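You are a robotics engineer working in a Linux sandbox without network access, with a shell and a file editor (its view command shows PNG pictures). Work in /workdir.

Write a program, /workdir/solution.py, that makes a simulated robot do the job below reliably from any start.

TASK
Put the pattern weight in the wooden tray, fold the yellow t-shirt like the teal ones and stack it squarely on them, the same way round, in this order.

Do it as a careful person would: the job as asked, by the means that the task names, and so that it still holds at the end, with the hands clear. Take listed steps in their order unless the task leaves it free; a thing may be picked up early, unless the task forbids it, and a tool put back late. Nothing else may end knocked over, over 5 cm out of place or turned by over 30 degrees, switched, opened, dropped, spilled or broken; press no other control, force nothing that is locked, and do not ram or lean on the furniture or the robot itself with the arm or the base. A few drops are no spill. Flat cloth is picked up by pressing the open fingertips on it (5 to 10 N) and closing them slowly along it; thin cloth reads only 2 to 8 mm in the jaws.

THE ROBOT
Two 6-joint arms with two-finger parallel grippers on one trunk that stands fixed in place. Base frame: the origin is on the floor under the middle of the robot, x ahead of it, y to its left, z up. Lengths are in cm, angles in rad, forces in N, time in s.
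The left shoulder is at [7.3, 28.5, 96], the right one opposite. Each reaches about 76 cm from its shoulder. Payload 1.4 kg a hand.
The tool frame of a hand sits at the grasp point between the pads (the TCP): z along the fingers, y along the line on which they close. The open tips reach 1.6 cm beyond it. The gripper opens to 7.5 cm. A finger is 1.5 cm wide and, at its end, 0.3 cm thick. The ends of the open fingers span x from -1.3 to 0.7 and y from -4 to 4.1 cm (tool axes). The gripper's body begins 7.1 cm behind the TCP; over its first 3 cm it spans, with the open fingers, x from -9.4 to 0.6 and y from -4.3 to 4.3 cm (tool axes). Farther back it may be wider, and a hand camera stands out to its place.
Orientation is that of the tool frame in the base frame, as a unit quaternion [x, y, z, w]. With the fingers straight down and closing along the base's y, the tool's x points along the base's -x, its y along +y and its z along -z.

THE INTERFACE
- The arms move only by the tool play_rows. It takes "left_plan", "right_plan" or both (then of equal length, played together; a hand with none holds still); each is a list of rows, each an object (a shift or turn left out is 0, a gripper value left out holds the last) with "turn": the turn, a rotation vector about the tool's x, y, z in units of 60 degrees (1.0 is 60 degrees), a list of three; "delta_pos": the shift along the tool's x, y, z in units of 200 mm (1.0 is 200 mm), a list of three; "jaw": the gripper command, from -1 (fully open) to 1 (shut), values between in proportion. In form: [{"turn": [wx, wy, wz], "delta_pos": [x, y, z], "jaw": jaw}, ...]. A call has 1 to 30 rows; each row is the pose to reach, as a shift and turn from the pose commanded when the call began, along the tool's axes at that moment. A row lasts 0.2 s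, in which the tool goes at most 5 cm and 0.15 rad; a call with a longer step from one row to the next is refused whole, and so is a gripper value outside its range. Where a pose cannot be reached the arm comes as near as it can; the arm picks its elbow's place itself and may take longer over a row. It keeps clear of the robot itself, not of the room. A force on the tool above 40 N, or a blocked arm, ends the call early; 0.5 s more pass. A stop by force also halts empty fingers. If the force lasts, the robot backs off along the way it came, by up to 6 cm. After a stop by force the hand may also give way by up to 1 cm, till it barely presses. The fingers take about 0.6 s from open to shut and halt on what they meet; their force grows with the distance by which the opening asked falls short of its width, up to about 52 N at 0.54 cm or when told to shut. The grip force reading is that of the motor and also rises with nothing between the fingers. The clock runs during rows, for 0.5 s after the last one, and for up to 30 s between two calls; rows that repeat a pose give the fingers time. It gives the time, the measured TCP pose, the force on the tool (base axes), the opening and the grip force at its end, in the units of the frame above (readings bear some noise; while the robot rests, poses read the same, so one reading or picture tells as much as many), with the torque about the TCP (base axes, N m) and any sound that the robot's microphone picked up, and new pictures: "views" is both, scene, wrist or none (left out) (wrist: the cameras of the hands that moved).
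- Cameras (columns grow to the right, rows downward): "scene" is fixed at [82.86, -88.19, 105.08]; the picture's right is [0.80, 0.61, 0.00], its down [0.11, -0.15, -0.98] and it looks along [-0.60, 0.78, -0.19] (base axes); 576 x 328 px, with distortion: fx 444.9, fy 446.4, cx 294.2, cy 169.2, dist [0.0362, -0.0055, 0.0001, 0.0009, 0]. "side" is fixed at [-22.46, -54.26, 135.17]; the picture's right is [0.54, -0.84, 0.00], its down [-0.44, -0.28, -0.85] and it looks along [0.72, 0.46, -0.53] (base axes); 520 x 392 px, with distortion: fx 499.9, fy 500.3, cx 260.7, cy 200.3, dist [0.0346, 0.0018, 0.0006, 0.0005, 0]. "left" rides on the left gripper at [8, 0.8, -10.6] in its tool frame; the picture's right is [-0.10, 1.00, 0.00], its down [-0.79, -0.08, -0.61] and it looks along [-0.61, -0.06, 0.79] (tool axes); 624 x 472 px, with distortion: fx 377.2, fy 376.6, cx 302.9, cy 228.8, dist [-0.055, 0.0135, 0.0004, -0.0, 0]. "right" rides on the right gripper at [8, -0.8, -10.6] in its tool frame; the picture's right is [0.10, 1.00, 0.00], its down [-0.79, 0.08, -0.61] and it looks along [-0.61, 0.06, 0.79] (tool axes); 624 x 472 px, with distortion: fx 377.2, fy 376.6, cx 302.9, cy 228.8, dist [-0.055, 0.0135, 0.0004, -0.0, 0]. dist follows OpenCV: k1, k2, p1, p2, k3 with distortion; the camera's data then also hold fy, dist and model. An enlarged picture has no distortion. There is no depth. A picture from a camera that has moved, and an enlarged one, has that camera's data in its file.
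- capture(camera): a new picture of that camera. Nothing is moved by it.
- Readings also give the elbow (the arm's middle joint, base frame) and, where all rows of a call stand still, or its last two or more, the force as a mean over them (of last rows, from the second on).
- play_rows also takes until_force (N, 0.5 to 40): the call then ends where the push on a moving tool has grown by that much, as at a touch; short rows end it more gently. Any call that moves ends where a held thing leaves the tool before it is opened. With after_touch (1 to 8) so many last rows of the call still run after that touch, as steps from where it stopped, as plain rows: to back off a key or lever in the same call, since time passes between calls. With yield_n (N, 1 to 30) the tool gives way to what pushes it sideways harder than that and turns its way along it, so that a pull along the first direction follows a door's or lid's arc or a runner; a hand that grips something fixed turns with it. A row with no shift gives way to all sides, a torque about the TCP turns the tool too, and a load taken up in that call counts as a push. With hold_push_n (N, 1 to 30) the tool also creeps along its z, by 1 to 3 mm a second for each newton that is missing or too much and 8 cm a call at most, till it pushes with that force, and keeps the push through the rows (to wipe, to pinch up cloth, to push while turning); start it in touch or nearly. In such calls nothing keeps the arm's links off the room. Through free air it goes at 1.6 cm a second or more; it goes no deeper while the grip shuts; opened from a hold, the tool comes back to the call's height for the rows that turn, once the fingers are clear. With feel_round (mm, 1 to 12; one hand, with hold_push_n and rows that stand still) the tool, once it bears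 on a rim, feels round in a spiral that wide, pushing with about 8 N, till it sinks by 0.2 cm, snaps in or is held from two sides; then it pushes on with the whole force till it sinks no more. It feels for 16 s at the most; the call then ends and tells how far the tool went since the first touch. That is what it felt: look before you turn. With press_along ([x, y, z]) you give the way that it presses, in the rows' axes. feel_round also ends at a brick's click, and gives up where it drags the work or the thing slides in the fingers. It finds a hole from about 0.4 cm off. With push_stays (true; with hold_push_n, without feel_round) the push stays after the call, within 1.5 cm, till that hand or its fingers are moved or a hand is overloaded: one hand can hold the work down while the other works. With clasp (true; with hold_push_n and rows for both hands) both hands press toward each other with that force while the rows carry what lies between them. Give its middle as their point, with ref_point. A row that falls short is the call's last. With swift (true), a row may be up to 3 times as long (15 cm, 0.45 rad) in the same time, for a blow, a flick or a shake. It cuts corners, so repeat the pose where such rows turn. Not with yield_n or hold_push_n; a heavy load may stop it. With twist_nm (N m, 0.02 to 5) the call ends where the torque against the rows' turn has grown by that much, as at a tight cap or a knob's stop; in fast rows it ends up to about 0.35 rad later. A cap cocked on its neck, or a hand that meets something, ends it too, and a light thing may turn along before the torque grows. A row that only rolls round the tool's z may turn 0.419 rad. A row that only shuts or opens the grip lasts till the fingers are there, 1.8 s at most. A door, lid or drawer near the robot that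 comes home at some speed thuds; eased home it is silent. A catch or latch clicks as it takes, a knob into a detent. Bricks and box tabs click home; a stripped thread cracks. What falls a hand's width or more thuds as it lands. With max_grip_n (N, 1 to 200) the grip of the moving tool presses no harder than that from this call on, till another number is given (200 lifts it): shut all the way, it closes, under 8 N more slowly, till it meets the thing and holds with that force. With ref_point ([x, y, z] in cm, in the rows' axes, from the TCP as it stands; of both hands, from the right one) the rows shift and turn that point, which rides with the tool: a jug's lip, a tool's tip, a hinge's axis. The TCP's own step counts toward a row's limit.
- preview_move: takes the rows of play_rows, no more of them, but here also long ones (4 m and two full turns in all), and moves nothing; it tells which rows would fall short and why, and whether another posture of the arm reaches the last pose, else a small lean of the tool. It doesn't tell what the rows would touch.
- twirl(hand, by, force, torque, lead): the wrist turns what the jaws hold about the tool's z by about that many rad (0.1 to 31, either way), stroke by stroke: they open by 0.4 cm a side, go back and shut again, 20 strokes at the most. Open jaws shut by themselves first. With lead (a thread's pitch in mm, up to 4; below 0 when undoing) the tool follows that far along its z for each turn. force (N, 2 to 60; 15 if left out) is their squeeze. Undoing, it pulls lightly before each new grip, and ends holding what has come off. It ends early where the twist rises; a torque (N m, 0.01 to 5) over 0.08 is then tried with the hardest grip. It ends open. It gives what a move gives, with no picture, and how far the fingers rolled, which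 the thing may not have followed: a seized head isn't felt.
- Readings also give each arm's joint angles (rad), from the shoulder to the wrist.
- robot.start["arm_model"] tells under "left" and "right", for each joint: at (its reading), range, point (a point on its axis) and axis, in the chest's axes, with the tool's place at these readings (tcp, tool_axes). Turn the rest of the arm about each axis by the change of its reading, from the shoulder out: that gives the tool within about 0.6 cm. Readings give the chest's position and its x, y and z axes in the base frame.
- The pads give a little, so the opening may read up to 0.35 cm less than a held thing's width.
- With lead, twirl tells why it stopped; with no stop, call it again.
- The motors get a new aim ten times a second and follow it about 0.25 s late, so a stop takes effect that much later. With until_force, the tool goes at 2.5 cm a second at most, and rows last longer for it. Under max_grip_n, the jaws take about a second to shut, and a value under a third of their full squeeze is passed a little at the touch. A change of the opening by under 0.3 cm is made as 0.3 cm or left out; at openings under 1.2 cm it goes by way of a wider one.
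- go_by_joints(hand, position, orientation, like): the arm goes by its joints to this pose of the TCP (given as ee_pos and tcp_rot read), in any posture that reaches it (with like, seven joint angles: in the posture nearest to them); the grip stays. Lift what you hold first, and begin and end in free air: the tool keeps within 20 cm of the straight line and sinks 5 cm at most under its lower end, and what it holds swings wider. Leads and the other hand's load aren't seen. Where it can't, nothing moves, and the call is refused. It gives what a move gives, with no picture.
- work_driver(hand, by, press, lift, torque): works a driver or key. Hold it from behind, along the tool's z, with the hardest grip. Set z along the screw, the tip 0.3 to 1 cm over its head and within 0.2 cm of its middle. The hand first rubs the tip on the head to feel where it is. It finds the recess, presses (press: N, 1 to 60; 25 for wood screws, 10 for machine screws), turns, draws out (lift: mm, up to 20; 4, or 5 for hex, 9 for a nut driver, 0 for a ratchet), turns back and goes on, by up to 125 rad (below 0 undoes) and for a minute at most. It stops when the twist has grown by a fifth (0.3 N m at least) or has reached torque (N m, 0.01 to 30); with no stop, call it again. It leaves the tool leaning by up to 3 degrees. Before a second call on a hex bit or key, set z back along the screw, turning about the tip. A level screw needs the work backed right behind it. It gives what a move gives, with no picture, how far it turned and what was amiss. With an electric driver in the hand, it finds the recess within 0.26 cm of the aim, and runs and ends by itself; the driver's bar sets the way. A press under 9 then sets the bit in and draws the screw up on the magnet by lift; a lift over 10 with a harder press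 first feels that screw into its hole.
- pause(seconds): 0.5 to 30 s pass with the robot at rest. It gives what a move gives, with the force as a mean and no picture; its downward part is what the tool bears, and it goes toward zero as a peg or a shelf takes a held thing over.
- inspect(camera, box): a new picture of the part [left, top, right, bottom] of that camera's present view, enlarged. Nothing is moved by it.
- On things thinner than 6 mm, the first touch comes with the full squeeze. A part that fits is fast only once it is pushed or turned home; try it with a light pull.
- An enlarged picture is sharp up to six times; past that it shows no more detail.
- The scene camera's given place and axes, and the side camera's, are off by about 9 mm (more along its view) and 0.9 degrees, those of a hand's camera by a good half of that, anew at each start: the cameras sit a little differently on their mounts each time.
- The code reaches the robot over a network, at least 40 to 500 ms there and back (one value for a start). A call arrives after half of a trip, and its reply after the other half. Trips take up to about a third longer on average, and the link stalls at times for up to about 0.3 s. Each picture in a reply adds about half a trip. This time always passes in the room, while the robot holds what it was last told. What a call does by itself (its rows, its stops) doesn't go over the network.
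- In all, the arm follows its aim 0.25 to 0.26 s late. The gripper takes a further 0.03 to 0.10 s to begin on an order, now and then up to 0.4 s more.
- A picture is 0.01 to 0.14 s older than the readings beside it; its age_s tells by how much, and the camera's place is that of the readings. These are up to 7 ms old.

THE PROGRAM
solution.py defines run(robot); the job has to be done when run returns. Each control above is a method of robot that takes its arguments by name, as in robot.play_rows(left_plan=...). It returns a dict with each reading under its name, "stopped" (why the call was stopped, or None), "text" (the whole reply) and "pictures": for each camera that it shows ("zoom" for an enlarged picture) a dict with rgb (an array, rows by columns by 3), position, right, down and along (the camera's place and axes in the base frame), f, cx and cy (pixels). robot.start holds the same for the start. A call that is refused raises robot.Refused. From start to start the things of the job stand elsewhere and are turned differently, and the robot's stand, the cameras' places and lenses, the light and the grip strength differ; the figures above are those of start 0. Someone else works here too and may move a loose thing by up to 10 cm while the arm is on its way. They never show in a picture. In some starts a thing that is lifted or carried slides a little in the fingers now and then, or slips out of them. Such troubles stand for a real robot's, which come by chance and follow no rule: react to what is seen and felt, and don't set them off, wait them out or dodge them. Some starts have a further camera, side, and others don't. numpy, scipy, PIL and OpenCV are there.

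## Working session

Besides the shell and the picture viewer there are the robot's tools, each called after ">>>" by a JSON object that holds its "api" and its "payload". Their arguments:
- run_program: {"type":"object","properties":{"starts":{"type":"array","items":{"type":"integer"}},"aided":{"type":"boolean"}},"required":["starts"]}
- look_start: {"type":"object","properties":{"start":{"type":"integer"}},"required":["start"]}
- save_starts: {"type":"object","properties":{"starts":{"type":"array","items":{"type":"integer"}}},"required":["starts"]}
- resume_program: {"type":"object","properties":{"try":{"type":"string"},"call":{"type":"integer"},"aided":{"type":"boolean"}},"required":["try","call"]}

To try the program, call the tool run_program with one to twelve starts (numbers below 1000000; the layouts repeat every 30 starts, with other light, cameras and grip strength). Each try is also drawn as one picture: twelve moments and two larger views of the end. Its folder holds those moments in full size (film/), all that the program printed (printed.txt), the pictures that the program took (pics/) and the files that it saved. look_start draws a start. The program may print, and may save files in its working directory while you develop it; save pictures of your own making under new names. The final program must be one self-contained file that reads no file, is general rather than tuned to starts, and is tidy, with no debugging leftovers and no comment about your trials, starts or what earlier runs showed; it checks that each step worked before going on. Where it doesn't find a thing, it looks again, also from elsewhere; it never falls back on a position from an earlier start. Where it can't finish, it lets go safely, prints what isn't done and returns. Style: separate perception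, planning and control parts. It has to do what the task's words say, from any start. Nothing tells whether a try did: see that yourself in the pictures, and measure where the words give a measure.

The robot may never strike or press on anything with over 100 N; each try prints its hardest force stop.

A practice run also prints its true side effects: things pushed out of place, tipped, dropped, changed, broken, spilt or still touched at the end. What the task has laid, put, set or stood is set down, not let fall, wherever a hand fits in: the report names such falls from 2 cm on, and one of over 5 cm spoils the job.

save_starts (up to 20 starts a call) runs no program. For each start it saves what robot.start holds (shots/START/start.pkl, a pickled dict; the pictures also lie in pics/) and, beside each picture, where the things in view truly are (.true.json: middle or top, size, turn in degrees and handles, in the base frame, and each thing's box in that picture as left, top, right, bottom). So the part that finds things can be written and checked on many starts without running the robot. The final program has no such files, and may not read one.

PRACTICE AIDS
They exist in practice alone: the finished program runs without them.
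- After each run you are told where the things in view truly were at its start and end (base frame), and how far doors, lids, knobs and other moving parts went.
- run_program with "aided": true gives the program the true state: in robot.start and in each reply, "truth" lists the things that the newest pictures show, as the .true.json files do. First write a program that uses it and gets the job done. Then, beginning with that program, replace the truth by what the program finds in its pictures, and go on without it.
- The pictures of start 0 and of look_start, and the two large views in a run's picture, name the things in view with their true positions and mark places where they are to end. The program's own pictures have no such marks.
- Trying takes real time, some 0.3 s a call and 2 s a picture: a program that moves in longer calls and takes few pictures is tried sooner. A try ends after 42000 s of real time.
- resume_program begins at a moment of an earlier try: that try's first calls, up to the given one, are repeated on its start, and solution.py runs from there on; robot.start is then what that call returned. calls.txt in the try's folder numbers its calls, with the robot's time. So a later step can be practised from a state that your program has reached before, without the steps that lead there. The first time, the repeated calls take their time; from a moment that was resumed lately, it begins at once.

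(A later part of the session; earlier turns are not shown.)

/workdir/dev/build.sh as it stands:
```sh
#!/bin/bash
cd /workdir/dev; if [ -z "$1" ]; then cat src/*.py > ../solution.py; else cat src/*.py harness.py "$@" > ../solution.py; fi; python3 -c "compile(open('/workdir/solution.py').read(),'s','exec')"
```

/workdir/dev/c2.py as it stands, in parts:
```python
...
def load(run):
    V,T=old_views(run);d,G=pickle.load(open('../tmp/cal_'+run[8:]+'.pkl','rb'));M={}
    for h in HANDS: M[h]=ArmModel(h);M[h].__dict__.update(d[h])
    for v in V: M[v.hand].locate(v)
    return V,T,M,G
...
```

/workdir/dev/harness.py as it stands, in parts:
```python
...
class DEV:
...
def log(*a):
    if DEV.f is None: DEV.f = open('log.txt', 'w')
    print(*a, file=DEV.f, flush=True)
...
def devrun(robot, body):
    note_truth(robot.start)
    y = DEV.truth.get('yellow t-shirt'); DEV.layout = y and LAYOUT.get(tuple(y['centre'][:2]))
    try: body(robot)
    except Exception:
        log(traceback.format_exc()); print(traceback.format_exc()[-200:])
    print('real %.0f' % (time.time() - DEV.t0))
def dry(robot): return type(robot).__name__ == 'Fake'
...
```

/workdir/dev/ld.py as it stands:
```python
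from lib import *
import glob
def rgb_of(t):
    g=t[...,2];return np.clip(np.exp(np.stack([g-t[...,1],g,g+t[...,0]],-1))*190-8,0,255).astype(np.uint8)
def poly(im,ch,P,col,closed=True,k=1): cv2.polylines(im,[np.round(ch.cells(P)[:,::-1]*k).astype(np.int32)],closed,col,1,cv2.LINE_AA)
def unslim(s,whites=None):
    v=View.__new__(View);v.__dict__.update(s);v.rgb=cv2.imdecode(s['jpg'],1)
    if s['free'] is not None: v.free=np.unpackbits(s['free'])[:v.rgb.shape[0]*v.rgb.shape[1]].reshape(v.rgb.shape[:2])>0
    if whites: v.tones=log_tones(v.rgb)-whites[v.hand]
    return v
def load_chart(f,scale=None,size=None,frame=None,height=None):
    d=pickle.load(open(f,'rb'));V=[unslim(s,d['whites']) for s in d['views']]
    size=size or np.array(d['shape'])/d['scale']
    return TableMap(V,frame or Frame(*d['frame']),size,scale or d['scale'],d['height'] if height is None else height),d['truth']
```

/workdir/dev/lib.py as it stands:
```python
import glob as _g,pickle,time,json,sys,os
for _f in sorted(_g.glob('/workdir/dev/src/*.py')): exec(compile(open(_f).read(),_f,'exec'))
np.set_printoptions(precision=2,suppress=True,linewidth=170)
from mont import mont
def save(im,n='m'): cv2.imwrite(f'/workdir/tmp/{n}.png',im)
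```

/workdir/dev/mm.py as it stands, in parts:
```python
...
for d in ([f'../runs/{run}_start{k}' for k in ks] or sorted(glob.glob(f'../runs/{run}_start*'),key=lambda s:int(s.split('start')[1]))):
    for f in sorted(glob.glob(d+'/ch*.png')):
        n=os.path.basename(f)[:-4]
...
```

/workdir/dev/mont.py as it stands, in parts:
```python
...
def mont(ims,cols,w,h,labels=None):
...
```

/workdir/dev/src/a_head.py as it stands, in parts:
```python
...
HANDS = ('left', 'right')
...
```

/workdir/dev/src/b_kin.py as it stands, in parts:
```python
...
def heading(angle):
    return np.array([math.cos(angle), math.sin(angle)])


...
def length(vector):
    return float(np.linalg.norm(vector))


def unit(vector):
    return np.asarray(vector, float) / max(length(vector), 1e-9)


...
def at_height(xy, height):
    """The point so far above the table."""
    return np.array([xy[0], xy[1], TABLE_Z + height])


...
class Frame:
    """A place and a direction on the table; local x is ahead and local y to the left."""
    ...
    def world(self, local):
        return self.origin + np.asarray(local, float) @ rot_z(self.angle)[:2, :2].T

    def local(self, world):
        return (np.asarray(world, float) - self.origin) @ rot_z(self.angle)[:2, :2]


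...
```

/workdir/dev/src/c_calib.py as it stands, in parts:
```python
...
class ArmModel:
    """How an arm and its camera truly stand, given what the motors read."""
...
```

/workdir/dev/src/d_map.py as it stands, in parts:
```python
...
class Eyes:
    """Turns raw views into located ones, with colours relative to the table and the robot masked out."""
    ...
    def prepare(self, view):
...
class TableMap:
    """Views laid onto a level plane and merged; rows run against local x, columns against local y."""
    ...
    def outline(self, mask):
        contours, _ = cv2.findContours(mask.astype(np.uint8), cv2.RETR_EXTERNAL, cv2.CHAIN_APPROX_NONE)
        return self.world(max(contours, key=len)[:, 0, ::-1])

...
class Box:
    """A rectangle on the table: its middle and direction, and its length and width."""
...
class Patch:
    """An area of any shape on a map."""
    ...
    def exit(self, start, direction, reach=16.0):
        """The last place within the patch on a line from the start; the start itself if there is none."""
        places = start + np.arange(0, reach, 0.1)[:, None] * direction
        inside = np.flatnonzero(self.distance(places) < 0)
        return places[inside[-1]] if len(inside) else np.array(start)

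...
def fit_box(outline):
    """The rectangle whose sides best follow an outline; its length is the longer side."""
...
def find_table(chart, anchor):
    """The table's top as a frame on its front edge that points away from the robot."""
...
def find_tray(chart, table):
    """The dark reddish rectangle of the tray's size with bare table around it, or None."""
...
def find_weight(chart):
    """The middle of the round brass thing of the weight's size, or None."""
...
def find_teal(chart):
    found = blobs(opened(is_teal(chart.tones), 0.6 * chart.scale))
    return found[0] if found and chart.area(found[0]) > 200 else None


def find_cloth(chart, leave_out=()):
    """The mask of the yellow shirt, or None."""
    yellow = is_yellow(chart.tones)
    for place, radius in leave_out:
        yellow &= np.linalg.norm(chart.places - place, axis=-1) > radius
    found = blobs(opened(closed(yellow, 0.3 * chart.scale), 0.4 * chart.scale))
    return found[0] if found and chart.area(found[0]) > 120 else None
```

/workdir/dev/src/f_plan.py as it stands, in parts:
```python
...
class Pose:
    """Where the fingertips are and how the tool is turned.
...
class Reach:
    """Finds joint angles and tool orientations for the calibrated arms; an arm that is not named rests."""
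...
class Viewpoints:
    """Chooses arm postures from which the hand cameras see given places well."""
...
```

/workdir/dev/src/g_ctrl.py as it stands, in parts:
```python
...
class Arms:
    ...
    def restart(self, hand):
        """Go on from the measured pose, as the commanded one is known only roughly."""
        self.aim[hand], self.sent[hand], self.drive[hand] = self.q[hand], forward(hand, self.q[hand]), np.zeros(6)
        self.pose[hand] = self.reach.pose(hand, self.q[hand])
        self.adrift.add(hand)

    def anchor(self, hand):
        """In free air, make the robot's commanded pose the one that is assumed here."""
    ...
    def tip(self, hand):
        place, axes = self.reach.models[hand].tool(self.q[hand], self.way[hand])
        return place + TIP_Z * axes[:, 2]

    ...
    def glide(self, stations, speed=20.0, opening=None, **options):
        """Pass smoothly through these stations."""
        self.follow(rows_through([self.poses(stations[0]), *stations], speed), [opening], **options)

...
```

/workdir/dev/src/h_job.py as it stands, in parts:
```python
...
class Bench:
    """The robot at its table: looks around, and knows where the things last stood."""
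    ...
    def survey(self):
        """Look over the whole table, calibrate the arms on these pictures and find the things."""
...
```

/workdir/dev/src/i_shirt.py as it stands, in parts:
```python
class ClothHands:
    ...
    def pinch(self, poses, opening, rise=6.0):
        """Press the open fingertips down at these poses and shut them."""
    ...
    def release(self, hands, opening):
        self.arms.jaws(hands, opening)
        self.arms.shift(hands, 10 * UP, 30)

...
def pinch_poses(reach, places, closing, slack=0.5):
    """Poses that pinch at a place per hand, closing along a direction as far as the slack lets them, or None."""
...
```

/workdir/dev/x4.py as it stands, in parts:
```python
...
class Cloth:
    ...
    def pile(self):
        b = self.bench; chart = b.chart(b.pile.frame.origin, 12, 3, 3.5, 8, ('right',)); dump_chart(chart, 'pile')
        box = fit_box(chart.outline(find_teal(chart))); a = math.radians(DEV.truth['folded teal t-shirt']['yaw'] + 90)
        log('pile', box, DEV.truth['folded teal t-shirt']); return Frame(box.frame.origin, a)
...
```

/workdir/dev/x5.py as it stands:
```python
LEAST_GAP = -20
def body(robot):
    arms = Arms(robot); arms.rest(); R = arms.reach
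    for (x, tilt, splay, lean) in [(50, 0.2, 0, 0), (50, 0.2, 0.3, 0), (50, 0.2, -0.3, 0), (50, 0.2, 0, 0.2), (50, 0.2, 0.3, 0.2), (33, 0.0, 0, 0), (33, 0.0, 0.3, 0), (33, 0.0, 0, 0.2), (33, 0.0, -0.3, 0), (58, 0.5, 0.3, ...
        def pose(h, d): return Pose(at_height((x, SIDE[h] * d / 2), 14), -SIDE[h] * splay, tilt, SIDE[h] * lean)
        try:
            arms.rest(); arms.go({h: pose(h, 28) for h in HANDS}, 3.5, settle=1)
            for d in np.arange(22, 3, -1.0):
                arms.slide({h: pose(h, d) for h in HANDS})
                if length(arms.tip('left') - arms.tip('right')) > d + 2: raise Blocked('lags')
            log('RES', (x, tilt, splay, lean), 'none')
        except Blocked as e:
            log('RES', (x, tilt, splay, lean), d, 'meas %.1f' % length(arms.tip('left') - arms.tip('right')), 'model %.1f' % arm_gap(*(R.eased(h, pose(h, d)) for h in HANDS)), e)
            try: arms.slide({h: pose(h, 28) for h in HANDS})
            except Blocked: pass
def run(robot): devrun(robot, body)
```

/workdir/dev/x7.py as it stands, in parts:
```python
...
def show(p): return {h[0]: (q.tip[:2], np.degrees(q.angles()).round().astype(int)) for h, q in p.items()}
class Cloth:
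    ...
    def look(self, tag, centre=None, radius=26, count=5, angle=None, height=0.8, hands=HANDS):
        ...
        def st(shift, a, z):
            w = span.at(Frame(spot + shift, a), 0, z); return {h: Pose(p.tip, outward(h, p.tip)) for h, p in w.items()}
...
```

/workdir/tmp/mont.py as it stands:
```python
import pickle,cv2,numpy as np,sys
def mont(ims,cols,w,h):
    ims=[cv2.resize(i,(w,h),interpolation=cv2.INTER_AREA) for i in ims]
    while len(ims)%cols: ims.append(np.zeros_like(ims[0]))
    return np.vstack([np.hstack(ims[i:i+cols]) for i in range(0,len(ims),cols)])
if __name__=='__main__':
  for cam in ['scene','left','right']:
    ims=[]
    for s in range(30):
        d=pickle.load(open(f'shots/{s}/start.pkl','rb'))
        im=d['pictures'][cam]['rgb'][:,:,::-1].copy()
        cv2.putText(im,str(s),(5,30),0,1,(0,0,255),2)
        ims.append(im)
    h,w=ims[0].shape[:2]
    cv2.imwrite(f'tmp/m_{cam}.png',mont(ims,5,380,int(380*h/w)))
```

View /workdir/tmp/m.png

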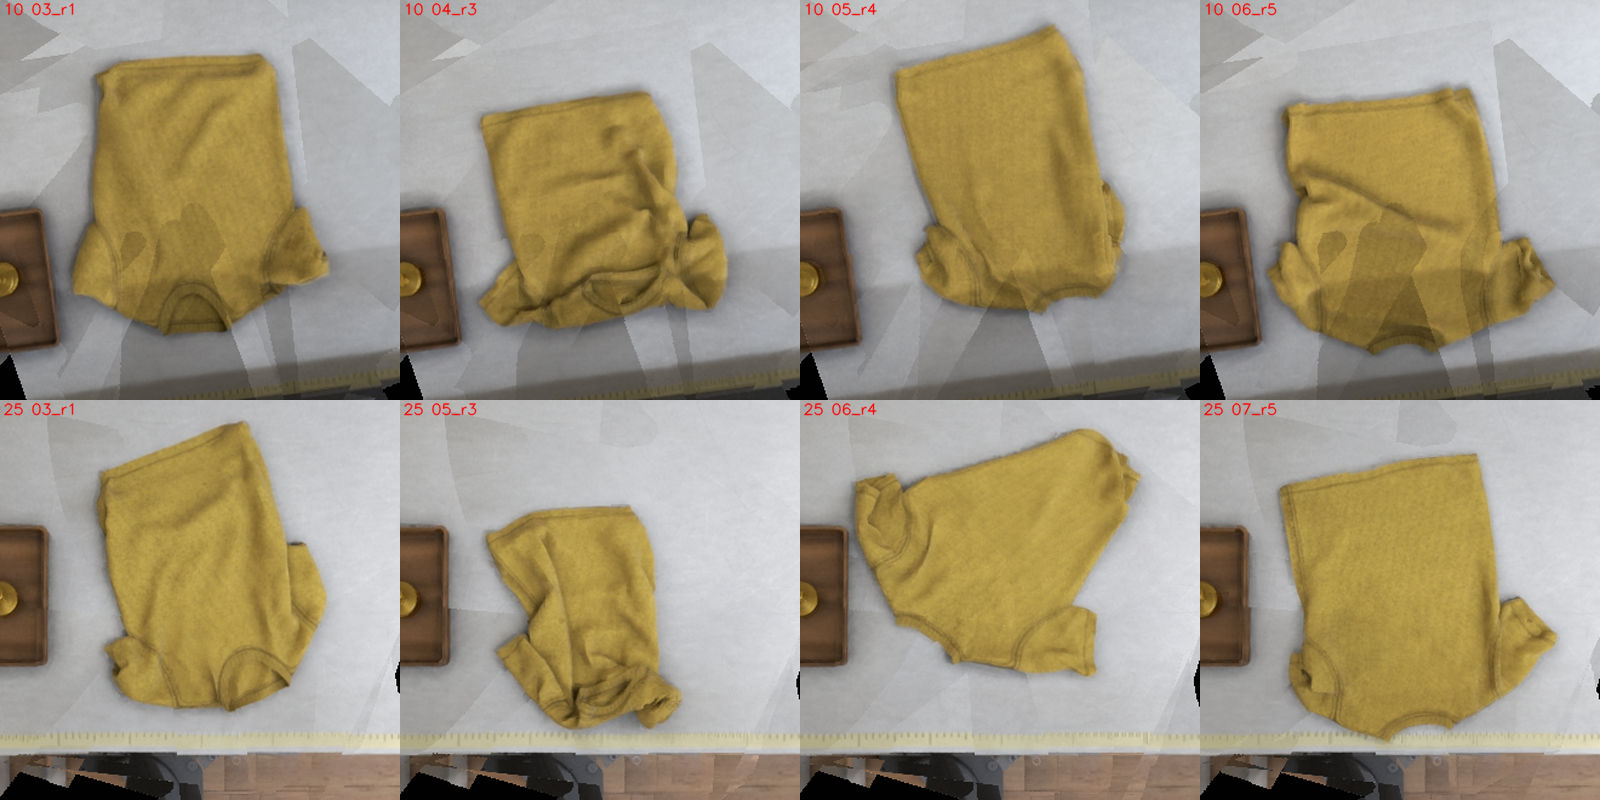

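```bash
cd /workdir/dev; grep -h "FOLD" ../runs/017_start{10,14,25}/log.txt | cut -c1-260; sed -n '/LOOK s1/,/ch09_strip/p' ../runs/017_start10/log.txt | cut -c1-170; grep -n "resum\|survey.pkl\|/workdir" x5.py x6.py x4.py base.py | head; cat t7.py | head -20; cat fake.py
```

```text
FOLD 1 [26.0] 0.20535254308972417 [[26.0, 18.2]] {'r': (array([ 31.4, -17.1]), array([0, 0, 0]))}
FOLD -1 [26.0] 0.19508845178860218 [[26.0, -15.600000000000001]] {'l': (array([31.4, 16.7]), array([0, 0, 0]))}
FOLD 1 [np.float64(1.8999999999999972)] 1.3610149228455672 [[1.8999999999999975, 9.2]] {'r': (array([55.5, -8.1]), array([ 8, 12,  0]))}
FOLD -1 [np.float64(0.8999999999999999)] 0.9649947980141182 [[0.9000000000000001, -12.399999999999999]] {'l': (array([56.5, 13.5]), array([-2, 10,  0]))}
FOLD 1 [np.float64(6.102555253253447)] 0.5192050686364367 [[6.102555253253448, 10.0]] {'r': (array([51.3, -8.9]), array([1, 2, 0]))}
FOLD -1 [np.float64(9.553638543853134)] 0.27735634349833604 [[9.553638543853134, -10.1]] {'l': (array([47.8, 11.2]), array([0, 0, 0]))}
FOLD 1 [24, np.float64(0.8999999999999968)] 4.780810484782309 [[24.0, 10.7], [0.8999999999999941, 12.6]] {'r': (array([ 32.2, -16.9]), array([ 0, 25, -5])), 'l': (array([ 55.4, -17.2]), array([-3, 43, 14]))}
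FOLD 1 [24] 0.17966225937404953 [[24.0, 10.7]] {'r': (array([ 32.2, -16.9]), array([4, 0, 0]))}
FOLD -1 [24, np.float64(1.6999999999999988)] 3.9875160973183523 [[23.999999999999993, -14.3], [1.699999999999992, -12.1]] {'r': (array([30.5,  8. ]), array([16, 18, -8])), 'l': (array([52.9,  7.4]), array([15,  9,  5]))}
FOLD -1 [24] 0.22130395788016344 [[23.999999999999993, -14.3]] {'l': (array([30.5,  8. ]), array([4, 0, 0]))}
FOLD 1 [np.float64(0.8999999999999968)] 0.6687597136217679 [[0.8999999999999959, 12.7]] {'r': (array([ 55.4, -17.3]), array([4, 7, 0]))}
FOLD -1 [np.float64(1.6999999999999988)] 0.8049568712777708 [[1.6999999999999948, -10.399999999999999]] {'l': (array([53. ,  5.7]), array([5, 8, 0]))}
FOLD -1 [np.float64(18.309211108624243)] 0.2457896741686323 [[18.309211108624233, -17.5]] {'l': (array([35.9, 11.6]), array([4, 0, 0]))}
FOLD 1 [21.5] 0.2432438563316454 [[21.500000000000004, 14.799999999999994]] {'r': (array([ 43.8, -19.1]), array([10,  0,  0]))}
FOLD -1 [21.5] 0.25216908313157 [[21.5, -12.0]] {'l': (array([39.1,  7.3]), array([10,  0,  0]))}
FOLD 1 [np.float64(2.0999999999999948)] 1.3295969223731134 [[2.0999999999999983, 8.8]] {'r': (array([61.8, -9.9]), array([11, 25,  0]))}
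FOLD -1 [np.float64(2.0999999999999996)] 1.7087668203686115 [[2.099999999999998, -4.399999999999999]] {'l': (array([59.5,  3.1]), array([ 5, 28,  1]))}
FOLD -1 [np.float64(2.116162618091842)] 1.4091386246389432 [[2.1161626180918387, -16.1]] {'l': (array([57.5, 14.7]), array([10, 11,  0]))}
LOOK s1 (0.59, 3.4) -336 area 687 score 0 Frame(origin=array([57.4,  1.1]), angle=np.float64(3.141592653589793))
FOLD 1 [np.float64(1.8999999999999972)] 1.3610149228455672 [[1.8999999999999975, 9.2]] {'r': (array([55.5, -8.1]), array([ 8, 12,  0]))}
169 t418 +3.3 R1588 pinch/go/travel |r [55.4 -8.   5.9] e[-0.1  0.1 -0.1] F[-2 -1  2] w3.00 
170 t420 +2.3 R1604 fold_in/pinch/follow |r [55.3 -7.8 -0. ] e[-0.2  0.3  1. ] F[3 1 6] w3.00 
171 t422 +1.5 R1625 fold_in/pinch/follow |r [55.5 -7.3  0. ] e[-0.   0.8  1. ] F[4 3 7] w0.38 
172 t423 +1.6 R1647 swing_over/glide/follow |r [55.4 -8.   1.2] e[-0.1 -0.5  0.2] F[0 0 2] w0.35 
173 t424 +1.1 R1659 fold_in/release/jaws |r [55.2 -7.8  0.8] e[-0.3 -0.3 -0.2] F[-5 -2  3] w1.97 
174 t426 +1.4 R1670 shift/glide/follow |r [56.1 -7.4 11.1] e[0.6 0.1 0.1] F[0 0 0] w1.97 
FOLD -1 [np.float64(0.8999999999999999)] 0.9649947980141182 [[0.9000000000000001, -12.399999999999999]] {'l': (array([56.5, 13.5]), array([-2, 10,  0]))}
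175 t429 +2.7 R1675 pinch/rest/travel |r [ 23.4 -38.7  25. ] e[0.2 0.1 0.3] F[3 0 2] w7.51 
176 t432 +2.9 R1677 pinch/go/travel |l [56.8 13.7  6.2] e[0.3 0.1 0.2] F[-7  3 -1] w2.94 
177 t434 +2.3 R1689 fold_in/pinch/follow |l [56.8 13.7 -0.1] e[0.3 0.2 0.9] F[-1  1  5] w2.94 
178 t435 +1.4 R1703 fold_in/pinch/follow |l [56.8 13.4  0. ] e[ 0.4 -0.1  1. ] F[-8  3  4] w0.22 
179 t437 +1.9 R1720 swing_over/glide/follow |l [56.4  6.7  1.3] e[-0.1  0.2  0.3] F[ 1 -1  2] w0.22 
180 t438 +1.1 R1727 fold_in/release/jaws |l [56.5  6.5  1.5] e[ 0.  -0.   0.5] F[ 1 -1  1] w2.02 
181 t439 +1.2 R1733 shift/glide/follow |l [57.   6.2 11.6] e[ 0.5 -0.3  0.6] F[ 0 -1  0] w2.02 
182 t442 +2.9 R1739 photograph/rest/travel |l [25.9 30.1 25.6] e[ 0.2 -0.1  0.3] F[ 2 -1  2] w7.51 
183 t446 +3.3 R1742 chart/photograph/travel |r [31.7 -9.8 30.8] e[ 0.2 -0.1 -0.7] F[-4 -1 -3] w7.51 
184 t451 +5.0 R1745 chart/photograph/travel |r [47.2  3.7 31. ] e[ 0.2  0.  -0.2] F[-4 -6 -5] w7.51 
185 t453 +2.4 R1747 chart/photograph/travel |r [33.6  3.6 34.5] e[-0.2  0.1 -0. ] F[2 5 1] w7.51 
CHART ch08_strip call 185
LOOK strip (0.57, 3.8) -244 area 673 score 0 Frame(origin=array([57.4,  1.1]), angle=np.float64(3.141592653589793))
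worst 1 6.102555253253447 11.107169592633522
FOLD 1 [np.float64(6.102555253253447)] 0.5192050686364367 [[6.102555253253448, 10.0]] {'r': (array([51.3, -8.9]), array([1, 2, 0]))}
186 t456 +3.5 R1749 pinch/go/travel |r [51.2 -8.7  5.9] e[-0.   0.2 -0.1] F[-1  1  1] w3.02 
187 t459 +2.3 R1758 fold_in/pinch/follow |r [51.5 -8.4 -0. ] e[0.2 0.5 1. ] F[0 0 6] w3.02 
188 t461 +2.0 R1784 fold_in/pinch/follow |r [51.4 -8.2 -0.1] e[0.1 0.7 0.9] F[-4 -2  5] w0.46 
189 t462 +1.6 R1807 swing_over/glide/follow |r [51.1 -7.6  1. ] e[-0.2 -0.3 -0. ] F[0 0 2] w0.43 
190 t464 +1.1 R1816 fold_in/release/jaws |r [51.1 -7.3  1.1] e[-0.1 -0.1  0.1] F[0 0 2] w2.02 
191 t465 +1.4 R1828 shift/glide/follow |r [51.8 -7.2 11.7] e[0.5 0.1 0.7] F[-1  0  0] w2.02 
worst -1 9.553638543853134 11.200801621192698
FOLD -1 [np.float64(9.553638543853134)] 0.27735634349833604 [[9.553638543853134, -10.1]] {'l': (array([47.8, 11.2]), array([0, 0, 0]))}
192 t467 +2.5 R1831 pinch/rest/travel |r [ 23.4 -38.9  24.9] e[ 0.2 -0.2  0.2] F[1 0 2] w7.51 
193 t470 +2.6 R1833 pinch/go/travel |l [47.7 11.5  6. ] e[-0.1  0.3 -0. ] F[-7  3  0] w2.97 
194 t472 +2.3 R1853 fold_in/pinch/follow |l [48.1 11.2  0.1] e[0.3 0.  1.1] F[-2  2  5] w2.97 
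195 t474 +1.5 R1878 fold_in/pinch/follow |l [48.1 10.8  0. ] e[ 0.3 -0.4  1. ] F[-4  2  5] w0.22 
196 t475 +1.6 R1899 swing_over/glide/follow |l [48.   9.6  1.2] e[0.2 0.2 0.2] F[1 1 2] w0.19 
197 t477 +1.2 R1909 fold_in/release/jaws |l [48.   9.4  1.2] e[0.2 0.  0.2] F[-1  0  2] w2.00 
198 t478 +1.4 R1922 shift/glide/follow |l [48.2  9.4 11.4] e[0.4 0.  0.4] F[-2  0 -2] w2.00 
199 t480 +2.2 R1926 photograph/rest/travel |l [25.8 29.9 25.6] e[ 0.1 -0.2  0.3] F[ 1 -1  2] w7.51 
200 t484 +3.3 R1928 chart/photograph/travel |r [31.7 -9.9 30.8] e[ 0.3 -0.2 -0.6] F[-3  0 -3] w7.51 
201 t488 +5.0 R1932 chart/photograph/travel |r [47.3  3.6 31. ] e[ 0.3 -0.1 -0.2] F[-4 -6 -4] w7.51 
202 t491 +2.4 R1934 chart/photograph/travel |r [33.7  3.5 34.4] e[-0.2 -0.1 -0.1] F[1 4 2] w7.51 
CHART ch09_strip call 202
from lib import *
import glob
def truth(k):
    T={}
    for f in glob.glob(f'/workdir/shots/{k}/**/*.true.json',recursive=True):
        d=json.load(open(f))
        for t in (d if isinstance(d,list) else d.get('things',[])):
            if 'centre' in t: T[t['name']]=t
    return T
if __name__=='__main__':
  for k in range(30):
    T=truth(k)
    if not T: print(k,'none');continue
    p=T.get('folded teal t-shirt');tr=T.get('wooden tray')
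    c=np.array(p['centre'][:2]) if p else None
    print(k,'tray',tr and tr['centre'][:2],tr and tr['yaw'],'pile',c,p and round(wrap(p['yaw']+90,360)),'r %.0f out %.0f rl %.0f'%(reach_distance('right',c),math.degrees(bearing(c-(6,-30))),reach_distance('left',c)) if p else '', [ (n,t['centre'][:2]) for n,t in T.items() if n not in('folded teal t-shirt','wooden tray','yellow t-shirt','pattern weight')])
# dry run: kinematics only, pictures rendered from an ortho mosaic of an old run
from c4 import *
import runpy
class Fake:
    class Refused(Exception): pass
    def __init__(s,k):
        s.start=pickle.load(open(f'/workdir/shots/{k}/start.pkl','rb'))
        V,T,M,G=load(f'../runs/007_start{k}');prep(V,G);s.G=G
        s.ch=TableMap(V,Frame(np.array([50.,-8]),0),(110,170),6,0.7);s.im=rgb_of(s.ch.tones)[:,:,::-1].copy()
        s.im=np.clip(s.im+cv2.GaussianBlur(np.random.default_rng(0).normal(size=s.im.shape[:2])*14,(0,0),1.5)[...,None],0,255).astype(np.uint8)
        s.start['truth']=list(T.values());s.st=dict(s.start);s.pose={h:forward(h,read_joints(s.start,h)) for h in HANDS}
        s.v={h:View(h,s.start['pictures'][h],read_joints(s.start,h),0,0) for h in HANDS};s.weight=True
    def rep(s,views=()):
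        r=dict(s.st);r['pictures']={};r['text']=''
        for h in HANDS:
            q=inverse(h,*s.pose[h]);sg=SIDE[h]
            r[h+'_joint angles']=[-sg*q[0],q[1],0,q[2],q[3],sg*q[4]+math.pi/2,-sg*q[5]]
            if h in views:
                v=s.v[h];p,R=s.pose[h];v.place=p+R@v.mount[0];v.axes=R@v.mount[1]
                if not hasattr(v,'rr'): v.rr=v.rays(np.moveaxis(np.indices((472,624))[::-1],0,-1).reshape(-1,2))
                c=s.ch.cells(meet_plane(v.place,v.rr@v.axes.T,0.3)).reshape(472,624,2)[...,::-1].astype(np.float32)
                im=cv2.remap(s.im,np.ascontiguousarray(c),None,cv2.INTER_LINEAR,borderValue=(170,170,170));im[s.G[h]]=30
                r['pictures'][h]=dict(s.start['pictures'][h],rgb=im,position=v.place,right=v.axes[:,0],down=v.axes[:,1],along=v.axes[:,2])
        return r
    def paint(s,P):
        if not hasattr(s,'bg'):
            m=grown(is_yellow(s.ch.tones),10);s.bg=s.im.copy();s.bg[m]=np.median(s.im[is_bare(s.ch.tones)],0)
        s.im=s.bg.copy();cv2.fillPoly(s.im,[np.round(s.ch.cells(P)[:,::-1]).astype(np.int32)],(190,158,60));s.weight=False
    def go_by_joints(s,hand,position,orientation,like=None):
        s.pose[hand]=(np.array(position),Rotation.from_quat(orientation).as_matrix());return s.rep()
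    def pause(s,seconds): return s.rep()
    def play_rows(s,**k):
        mv=[]
        for h in HANDS:
            if h+'_plan' not in k: continue
            mv.append(h);p0,R0=s.pose[h];pp,Rp=p0,R0;assert len(k[h+'_plan'])<=30
            for i,r in enumerate(k[h+'_plan']):
                p=p0+R0@np.array(r['delta_pos'])*20;R=R0@rot_vec(np.array(r['turn'])*np.pi/3)
                if length(p-pp)>15 or length(turn_between(Rp,R))>0.45: print('TOO LONG',h,i,p)
                if joint_margins(inverse(h,p,R)).min()<-0.15: print('UNREACH',h,p)
                pp,Rp=p,R
                if 'jaw' in r: w=(1-r['jaw'])*3.75;s.st[h+'_gripper_width']=max(w,4.7 if s.weight else 0.4)
            s.pose[h]=(p,R);n=len(k[h+'_plan'])
        g=arm_gap({h:inverse(h,*s.pose[h]) for h in HANDS})
        if g<0: print('GAP',round(g,1))
        s.st['time_s']+=0.2*n+0.6
        return s.rep(mv if k.get('views') in('wrist','both') else ())
if __name__=='__main__':
    for k in sys.argv[1:]:
        os.chdir('/workdir/dev');f=Fake(int(k));os.makedirs('/workdir/tmp/fake',exist_ok=True);os.chdir('/workdir/tmp/fake');runpy.run_path(os.environ.get('S','/workdir/solution.py'))['run'](f);print(k,f.st['time_s'])
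```

```bash
cd /workdir/dev; cat > mkstate.py <<'E'
# python3 mkstate.py RUN START -> dev/st/RUN_START.py with the calibration of that try
from ld import *
import base64,zlib,re
run,k=sys.argv[1:3];d=f'../runs/{run}_start{k}'
V=[unslim(s) for s in pickle.load(open(d+'/survey.pkl','rb'))]
for v in V: v.rgb=v.rgb.copy()
e=Eyes(V);log=open(d+'/log.txt').read()
fr=eval(re.search(r'friction (\[\[.*?\]\])',log).group(1))
chart=TableMap([e.prepare(v) for v in V],Frame(np.array([50.0,-8.0]),0.0),(96,156),3,1.0)
w=find_weight(chart);cl=Patch(chart,find_cloth(chart,[(w,3)]));table=find_table(chart,cl.middle);tray=find_tray(chart,table);pile=fit_box(chart.outline(find_teal(chart)))
S=dict(models={h:m.__dict__ for h,m in e.models.items()},eyes={k:v for k,v in e.__dict__.items() if k!='models'},friction=np.radians(fr),table=(table.origin,table.angle),
 tray=(tray.frame.origin,tray.frame.angle,tray.size),pile=(pile.frame.origin,pile.frame.angle,pile.size))
os.makedirs('st',exist_ok=True);open(f'st/{run}_{k}.py','w').write('STATE = %r\n'%base64.b64encode(zlib.compress(pickle.dumps(S))));print(table,tray,pile)
E
cat >> harness.py <<'E'
def restore(robot):
    import base64, zlib
    S = pickle.loads(zlib.decompress(base64.b64decode(STATE))); b = DEV.bench = Bench(robot); e = b.eyes = Eyes.__new__(Eyes); e.__dict__.update(S['eyes'])
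    e.models = {h: ArmModel(h) for h in HANDS}
    for h, f in zip(HANDS, S['friction']): e.models[h].__dict__.update(S['models'][h]); b.arms.friction[h] = f
    b.reach = b.arms.reach = Reach(e.models); b.table = Frame(*S['table']); b.tray, b.pile = (Box(Frame(*S[k][:2]), S[k][2]) for k in ('tray', 'pile'))
    b.weight = b.tray.frame.origin; b.viewpoints = Viewpoints(e, b.has_room)
    for h in HANDS:
        b.arms.restart(h); b.arms.anchor(h)
    return b
def snap(tag, centre=(46, -2), half=26, cam='scene'):
    robot = DEV.bench.arms.robot
    if dry(robot): return
    if not hasattr(DEV, 'cam'): DEV.cam = robot.capture(camera=cam)['pictures'][cam]; DEV.ns = 0
    c = DEV.cam; d = at_height(centre, 6) - c['position']; z = d @ c['along']; u, v = c['cx'] + c['f'] * (d @ c['right']) / z, c['cy'] + c['f'] * (d @ c['down']) / z; r = c['f'] * half / z
    H, W = c['rgb'].shape[:2]
    rep = robot.inspect(camera=cam, box=[int(max(u - r, 0)), int(max(v - 0.55 * r, 0)), int(min(u + r, W - 1)), int(min(v + 0.55 * r, H - 1))])
    DEV.ns += 1; cv2.imwrite(f'sn{DEV.ns:02d}_{tag}.png', rep['pictures']['zoom']['rgb'][..., ::-1])
E
python3 mkstate.py 017 25; python3 mkstate.py 017 10; ls -la st; python3 t7.py | cut -c1-110; cat mont.py
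```

```text
Frame(origin=array([22.75,  0.2 ]), angle=np.float64(0.008726646259971648)) Box(frame=Frame(origin=array([44.17, 23.  ]), angle=np.float64(0.0028799616876129673)), size=array([18.96, 11.98])) Box(frame=Frame(origin=array([ 56.97, -52.2 ]), angle=np.float64(3.138882713376389)), size=array([18.44, 17.81]))
Frame(origin=array([22.06, -2.9 ]), angle=np.float64(-0.1308996938995747)) Box(frame=Frame(origin=array([36.02, 27.82]), angle=np.float64(3.136225890720991)), size=array([17.9 , 12.31])) Box(frame=Frame(origin=array([ 38.36, -44.47]), angle=np.float64(0.31190588852458145)), size=array([18.09, 17.75]))
total 32
drwxr-xr-x 2 agent agent 4096 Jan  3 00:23 .
drwxr-xr-x 5 agent agent 4096 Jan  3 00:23 ..
-rw-r--r-- 1 agent agent 9212 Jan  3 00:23 017_10.py
-rw-r--r-- 1 agent agent 9320 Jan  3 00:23 017_25.py
0 tray [50.0, 12.5] -90.0 pile [ 55.9 -61.5] -29 r 59 out -32 rl 104 []
1 tray [45.0, 17.5] -90.0 pile None None  []
2 tray [45.0, 17.5] -90.0 pile [ 41.9 -47.9] 17 r 40 out -27 rl 86 []
3 tray [45.0, 17.5] -90.0 pile [ 42.9 -50.9] 31 r 42 out -30 rl 89 []
4 tray [15.9, 47.7] -45.0 pile None None  []
5 tray [55.0, 22.5] -90.0 pile [ 53.7 -52.1] 26 r 53 out -25 rl 95 []
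6 tray [50.0, 32.5] -90.0 pile [ 51.4 -36.5] -39 r 46 out -8 rl 81 []
7 tray [35.0, 27.5] -90.0 pile [ 37.2 -48.8] 34 r 36 out -31 rl 85 []
8 tray [45.0, 12.5] -90.0 pile [ 56.4 -56.7] -9 r 57 out -28 rl 100 []
9 tray [35.0, 17.5] -90.0 pile [ 40.8 -58.7] 23 r 45 out -40 rl 95 []
10 tray [35.0, 27.5] -90.0 pile [ 38.1 -43.8] 14 r 35 out -23 rl 80 []
11 tray [50.0, 22.5] -90.0 pile [ 50.2 -43.4] -4 r 46 out -17 rl 86 []
12 tray [45.0, 17.5] -90.0 pile [ 51.2 -43.7] 34 r 47 out -17 rl 86 []
13 tray [55.0, 17.5] -90.0 pile [ 54.2 -43. ] 22 r 50 out -15 rl 87 []
14 tray [50.0, 22.5] -90.0 pile [ 49.1 -44.3] 27 r 45 out -18 rl 86 []
15 tray [45.0, 22.5] -90.0 pile [ 46.2 -52.5] 28 r 46 out -29 rl 92 []
16 tray [50.0, 27.5] -90.0 pile None None  []
17 tray [65.4, 1.8] -135.0 pile [ 27.6 -53.7] -9 r 32 out -48 rl 86 []
18 tray [50.0, 12.5] -90.0 pile None None  []
19 tray [40.0, 22.5] -90.0 pile [ 50.  -49.5] 2 r 48 out -24 rl 91 []
20 tray [35.0, 17.5] -90.0 pile [ 42.5 -55.1] -13 r 44 out -35 rl 93 []
21 tray [45.0, 27.5] -90.0 pile [ 47.7 -47.8] -7 r 45 out -23 rl 88 []
22 tray [45.0, 17.5] -90.0 pile [ 48.7 -56. ] 36 r 50 out -31 rl 96 []
23 tray [15.9, 47.7] -45.0 pile None None  []
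24 tray [40.0, 22.5] -90.0 pile [ 46.2 -50.2] 20 r 45 out -27 rl 90 []
25 tray [45.0, 22.5] -90.0 pile None None  []
26 tray [50.0, 22.5] -90.0 pile [ 54.7 -51.6] 10 r 53 out -24 rl 95 []
27 tray [55.0, 37.5] -90.0 pile [ 57.2 -31.6] -28 r 51 out -2 rl 80 []
28 tray [50.0, 12.5] -90.0 pile [ 48.2 -56.7] 9 r 50 out -32 rl 96 []
29 tray [50.0, 17.5] -90.0 pile [ 44.1 -54.6] 10 r 45 out -33 rl 93 []
import cv2,numpy as np,sys,os
def mont(ims,cols,w,h,labels=None):
    out=[]
    for k,i in enumerate(ims):
        s=min(w/i.shape[1],h/i.shape[0]);j=cv2.resize(i,None,fx=s,fy=s,interpolation=cv2.INTER_AREA if s<1 else cv2.INTER_CUBIC)
        if j.ndim==2: j=cv2.cvtColor(j,cv2.COLOR_GRAY2BGR)
        c=np.zeros((h,w,3),np.uint8);c[:j.shape[0],:j.shape[1]]=j[:h,:w]
        if labels: cv2.putText(c,labels[k],(3,14),0,0.5,(0,0,255),1,cv2.LINE_AA)
        out.append(c)
    while len(out)%cols: out.append(np.zeros_like(out[0]))
    return np.vstack([np.hstack(out[i:i+cols]) for i in range(0,len(out),cols)])
if __name__=='__main__':
    cols,w,h=map(int,sys.argv[1:4]);fs=sys.argv[4:]
    cv2.imwrite('/workdir/tmp/m.png',mont([cv2.imread(f) for f in fs],cols,w,h,[os.path.basename(f)[:-4] for f in fs]))
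```

```bash
cd /workdir/dev; python3 - <<'E'
s=open('x7.py').read()
open('lab0.py','w').write(s[:s.index('VAR = {')])
E
cat > lab1.py <<'E'
def fold(C, pts, goals, w=3.0, closing=math.pi / 2, lean=0.0, height=1.0, tag='f', arc=0.45, speed=14, slack=1.6):
    F, arms = C.frame, C.arms
    poses = pinch_poses(C.reach, {h: F.world(p) for h, p in pts.items()}, F.angle + closing, slack); log('FOLD', pts, goals, show(poses))
    C.H.pinch(poses, w); st = []
    for share in np.linspace(0, 1, 9)[1:]:
        st.append({})
        for h, pose in poses.items():
            way = F.world(goals[h]) - pose.tip[:2]; rise = max(arc * length(way), 2.5) * math.sin(share * math.pi) + height * share
            st[-1][h] = Pose(at_height(pose.tip[:2] + way * (1 - math.cos(share * math.pi)) / 2, rise), pose.yaw, pose.tilt, pose.lean - share * lean * (unit(way) @ heading(pose.yaw + math.pi / 2)))
    arms.glide(st[:4], speed); snap(tag + '_mid'); arms.glide(st[4:], speed, settle=1); snap(tag + '_end')
    C.H.release(list(poses), 2.0); snap(tag + '_rel')
def begin(robot, angle=math.pi):
    b = restore(robot); C = Cloth(b, {}); C.look('start', angle=angle, count=3); return b, C
E
cat > l1.py <<'E'
def body(robot):
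    b, C = begin(robot); F = C.frame
    fold(C, {'right': (1.5, 12.2), 'left': (1.5, -12.2)}, {'right': (1.8, 2.8), 'left': (1.8, -2.8)}, lean=-0.3, tag='hem')
    c = C.look('hem', count=3)
    for h, s in (('right', 1), ('left', -1)):
        p = F.local(c.exit(F.world((26, s * 6)), s * heading(F.angle + math.pi / 2), 18)) - (0, s * 1.1)
        fold(C, {h: p}, {h: (26, s * (16.6 - abs(p[1]) - 0.5))}, lean=0.6, tag='sl' + h[0])
    C.look('strip', count=3)
def run(robot): devrun(robot, body)
E
./build.sh st/017_25.py lab0.py lab1.py l1.py
```

```text
(no output)
```

>>> {"api": "resume_program", "payload": {"try": "017_start25", "call": 143, "aided": true}}

```text
start 25: the program ran to its end; ended at 469 s after 46 calls; force stops 0; side effects: none; picture: runs/018_start25/film.png
truly, at the start (base frame, cm): pattern weight middle [36.4, -32.6, 75.8], turned -33.0 degrees; wooden tray top [45.0, 22.5, 74.5], turned 90.0 degrees; yellow t-shirt middle [53.9, -4.4, 76.4], its own corners (two of the hem, then the upper outer ends) [[52.1, -2.3, 74.2], [47.7, 1.9, 74.3], [49.7, 2.9, 74.4], [59.7, -8.7, 74.1]], the middle of its top edge [54.0, 7.6, 74.2], 26% lying open; wooden tray middle [45.0, 22.5, 75.1], turned -90.0 degrees
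truly, at the end (base frame, cm): pattern weight middle [44.5, 22.8, 76.3], turned 52.0 degrees; wooden tray top [45.0, 22.5, 74.5], turned 90.0 degrees; yellow t-shirt middle [44.2, -4.5, 74.8], its own corners (two of the hem, then the upper outer ends) [[60.3, 0.4, 75.9], [63.0, -6.8, 74.4], [38.6, -7.7, 76.9], [37.2, -1.1, 75.9]], the middle of its top edge [27.4, -7.6, 74.2], 54% lying open; wooden tray middle [45.0, 22.5, 75.1], turned -90.0 degrees; folded teal t-shirt middle [57.0, -53.0, 77.0], turned -91.0 degrees
real 1085
```

```bash
cd /workdir/dev; cat > ms.py <<'E'
# python3 ms.py RUNDIRGLOB regex cols width : montage of snaps and charts in the order taken
from mont import *
import glob,re
pat,cols,w=sys.argv[2],int(sys.argv[3]),int(sys.argv[4]);ims=[];lab=[]
for d in [x for g in sys.argv[1].split(',') for x in sorted(glob.glob(f'../runs/{g}*'))]:
    for f in sorted(glob.glob(d+'/sn*.png'))+sorted(glob.glob(d+'/ch*.png')):
        n=os.path.basename(f)[:-4]
        if re.search(pat,n):
            i=cv2.imread(f)
            if n[:2]=='ch': c=i.shape[0]//10;i=i[c:-c,c:-c]
            ims.append(i);lab.append(os.path.basename(d).replace('_start','.')+' '+n)
h=int(w*float(sys.argv[5])) if len(sys.argv)>5 else w
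cv2.imwrite('/workdir/tmp/m.png',mont(ims,cols,w,h,lab));print(len(ims))
E
python3 ms.py 018 . 4 480 0.7; grep -v "travel" ../runs/018_start25/log.txt | cut -c1-190
```

```text
12
1 t376 +2.2 R827 begin/restore/anchor |l [24.1 30.  24.5] e[ 0.  0. -0.] F[ 0 -1  0] w7.50 |r [46.4 -8.7 40.9] e[0. 0. 0.] F[-3 -4 -5] w7.49 g23 
2 t377 +0.9 R827 begin/restore/anchor |l [24.1 30.  24.5] e[ 0.  0. -0.] F[0 1 0] w7.50 |r [46.4 -8.8 40.9] e[-0. -0.  0.] F[ 0 -1  1] w7.49 g23 
site Frame(origin=array([25., -3.]), angle=np.float64(0.0))
CHART ch01_start call 6
LOOK start (0.9, 3.3) -806 area 1037 score 78 Frame(origin=array([62.1, -0.8]), angle=np.float64(3.3161255787892263))
FOLD {'right': (1.5, 12.2), 'left': (1.5, -12.2)} {'right': (1.8, 2.8), 'left': (1.8, -2.8)} {'r': (array([ 62.8, -13.1]), array([11, 25,  0])), 'l': (array([58.5, 10.9]), array([ 9, 17,  0]
8 t398 +2.3 R847 fold/pinch/follow |l [58.6 10.8 -0.3] e[ 0.  -0.2  0.7] F[0 0 3] w3.04 |r [ 62.9 -13.2  -0.2] e[ 0.1 -0.1  0.8] F[-2 -1  2] w2.98 g9 
9 t399 +1.4 R857 fold/pinch/follow |l [58.8 10.5 -0.2] e[ 0.3 -0.4  0.8] F[-8  3  2] w0.26 |r [ 63.2 -13.1  -0.1] e[ 0.4 -0.   0.9] F[-8 -3  3] w0.24 g9 
10 t401 +1.7 R868 fold/glide/follow |l [59.   6.6  4.2] e[-0.2  0.4 -0.6] F[ 1 -1 -2] w0.26 |r [61.5 -8.8  4.2] e[-0.3 -0.3 -0.6] F[ 7  3 -1] w0.24 g2 
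11 t403 +2.5 R882 fold/glide/follow |l [59.9  1.9  1.2] e[0.1 0.3 0.2] F[-4  1  1] w0.22 |r [60.5 -3.7  1.3] e[-0.3  0.2  0.3] F[-6 -2  1] w0.22 g2 
12 t409 +5.9 R911 fold/release/jaws |l [60.3  1.7  1.3] e[0.4 0.1 0.3] F[ 3 -2  1] w2.03 |r [60.6 -3.7  1.3] e[-0.2  0.2  0.3] F[-5 -1  1] w2.03 g2 
13 t411 +1.5 R918 shift/glide/follow |l [60.5  1.7 11.9] e[0.6 0.1 0.9] F[ 5 -2  1] w2.03 |r [61.3 -3.4 12. ] e[0.4 0.5 1. ] F[ 0 -1 -1] w2.03 g2 
CHART ch02_hem call 17
LOOK hem (0.72, 3.2) -468 area 842 score 0 Frame(origin=array([62.1, -0.8]), angle=np.float64(3.3161255787892263))
FOLD {'right': array([26. , 16.6])} {'right': (26, np.float64(-0.49999999999999645))} {'r': (array([ 39.4, -21.7]), array([10,  0,  0]))}
20 t430 +2.3 R935 fold/pinch/follow |r [ 39.3 -21.7  -0.2] e[-0.1 -0.   0.8] F[-1  0  8] w2.99 
21 t432 +1.4 R944 fold/pinch/follow |r [ 39.3 -21.6  -0.2] e[-0.2  0.1  0.8] F[0 0 8] w0.26 
22 t434 +2.1 R955 fold/glide/follow |r [ 38.2 -13.6   7.9] e[ 0.2 -0.4 -0.2] F[ 1  0 -2] w0.26 
23 t436 +2.3 R966 fold/glide/follow |r [36.2 -5.2  0.8] e[-0.2 -0.3 -0.2] F[1 0 3] w0.26 
24 t438 +1.3 R975 fold/release/jaws |r [36.2 -4.9  1. ] e[-0.2 -0.1 -0. ] F[0 0 3] w2.03 
25 t439 +1.2 R982 shift/glide/follow |r [37.2 -4.5 11.7] e[0.7 0.3 0.7] F[-1 -1 -1] w2.05 
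FOLD {'left': array([ 26. , -14.9])} {'left': (26, np.float64(-1.2000000000000028))} {'l': (array([34. ,  9.3]), array([10,  0,  0]))}
28 t446 +2.2 R995 fold/pinch/follow |l [34.   9.2 -0.2] e[ 0.  -0.1  0.8] F[0 1 7] w2.94 
29 t447 +1.5 R1005 fold/pinch/follow |l [34.2  8.9 -0.1] e[ 0.2 -0.4  0.9] F[0 1 6] w0.24 
30 t449 +2.0 R1017 fold/glide/follow |l [34.6  3.1  6.1] e[-0.5  0.5 -0.6] F[-2  3  1] w0.24 
31 t451 +2.1 R1031 fold/glide/follow |l [36.2 -3.8  0.9] e[-0.2  0.3 -0.1] F[1 0 2] w0.24 
32 t457 +5.9 R1068 fold/release/jaws |l [36.2 -4.1  1.1] e[-0.1  0.1  0.1] F[ 0 -1  3] w2.03 
33 t458 +1.3 R1075 shift/glide/follow |l [37.2 -4.7 11.6] e[ 0.8 -0.5  0.6] F[-1  0 -1] w2.03 
CHART ch03_strip call 36
LOOK strip (0.54, 3.8) -166 area 618 score 0 Frame(origin=array([62.1, -0.8]), angle=np.float64(3.3161255787892263))
```

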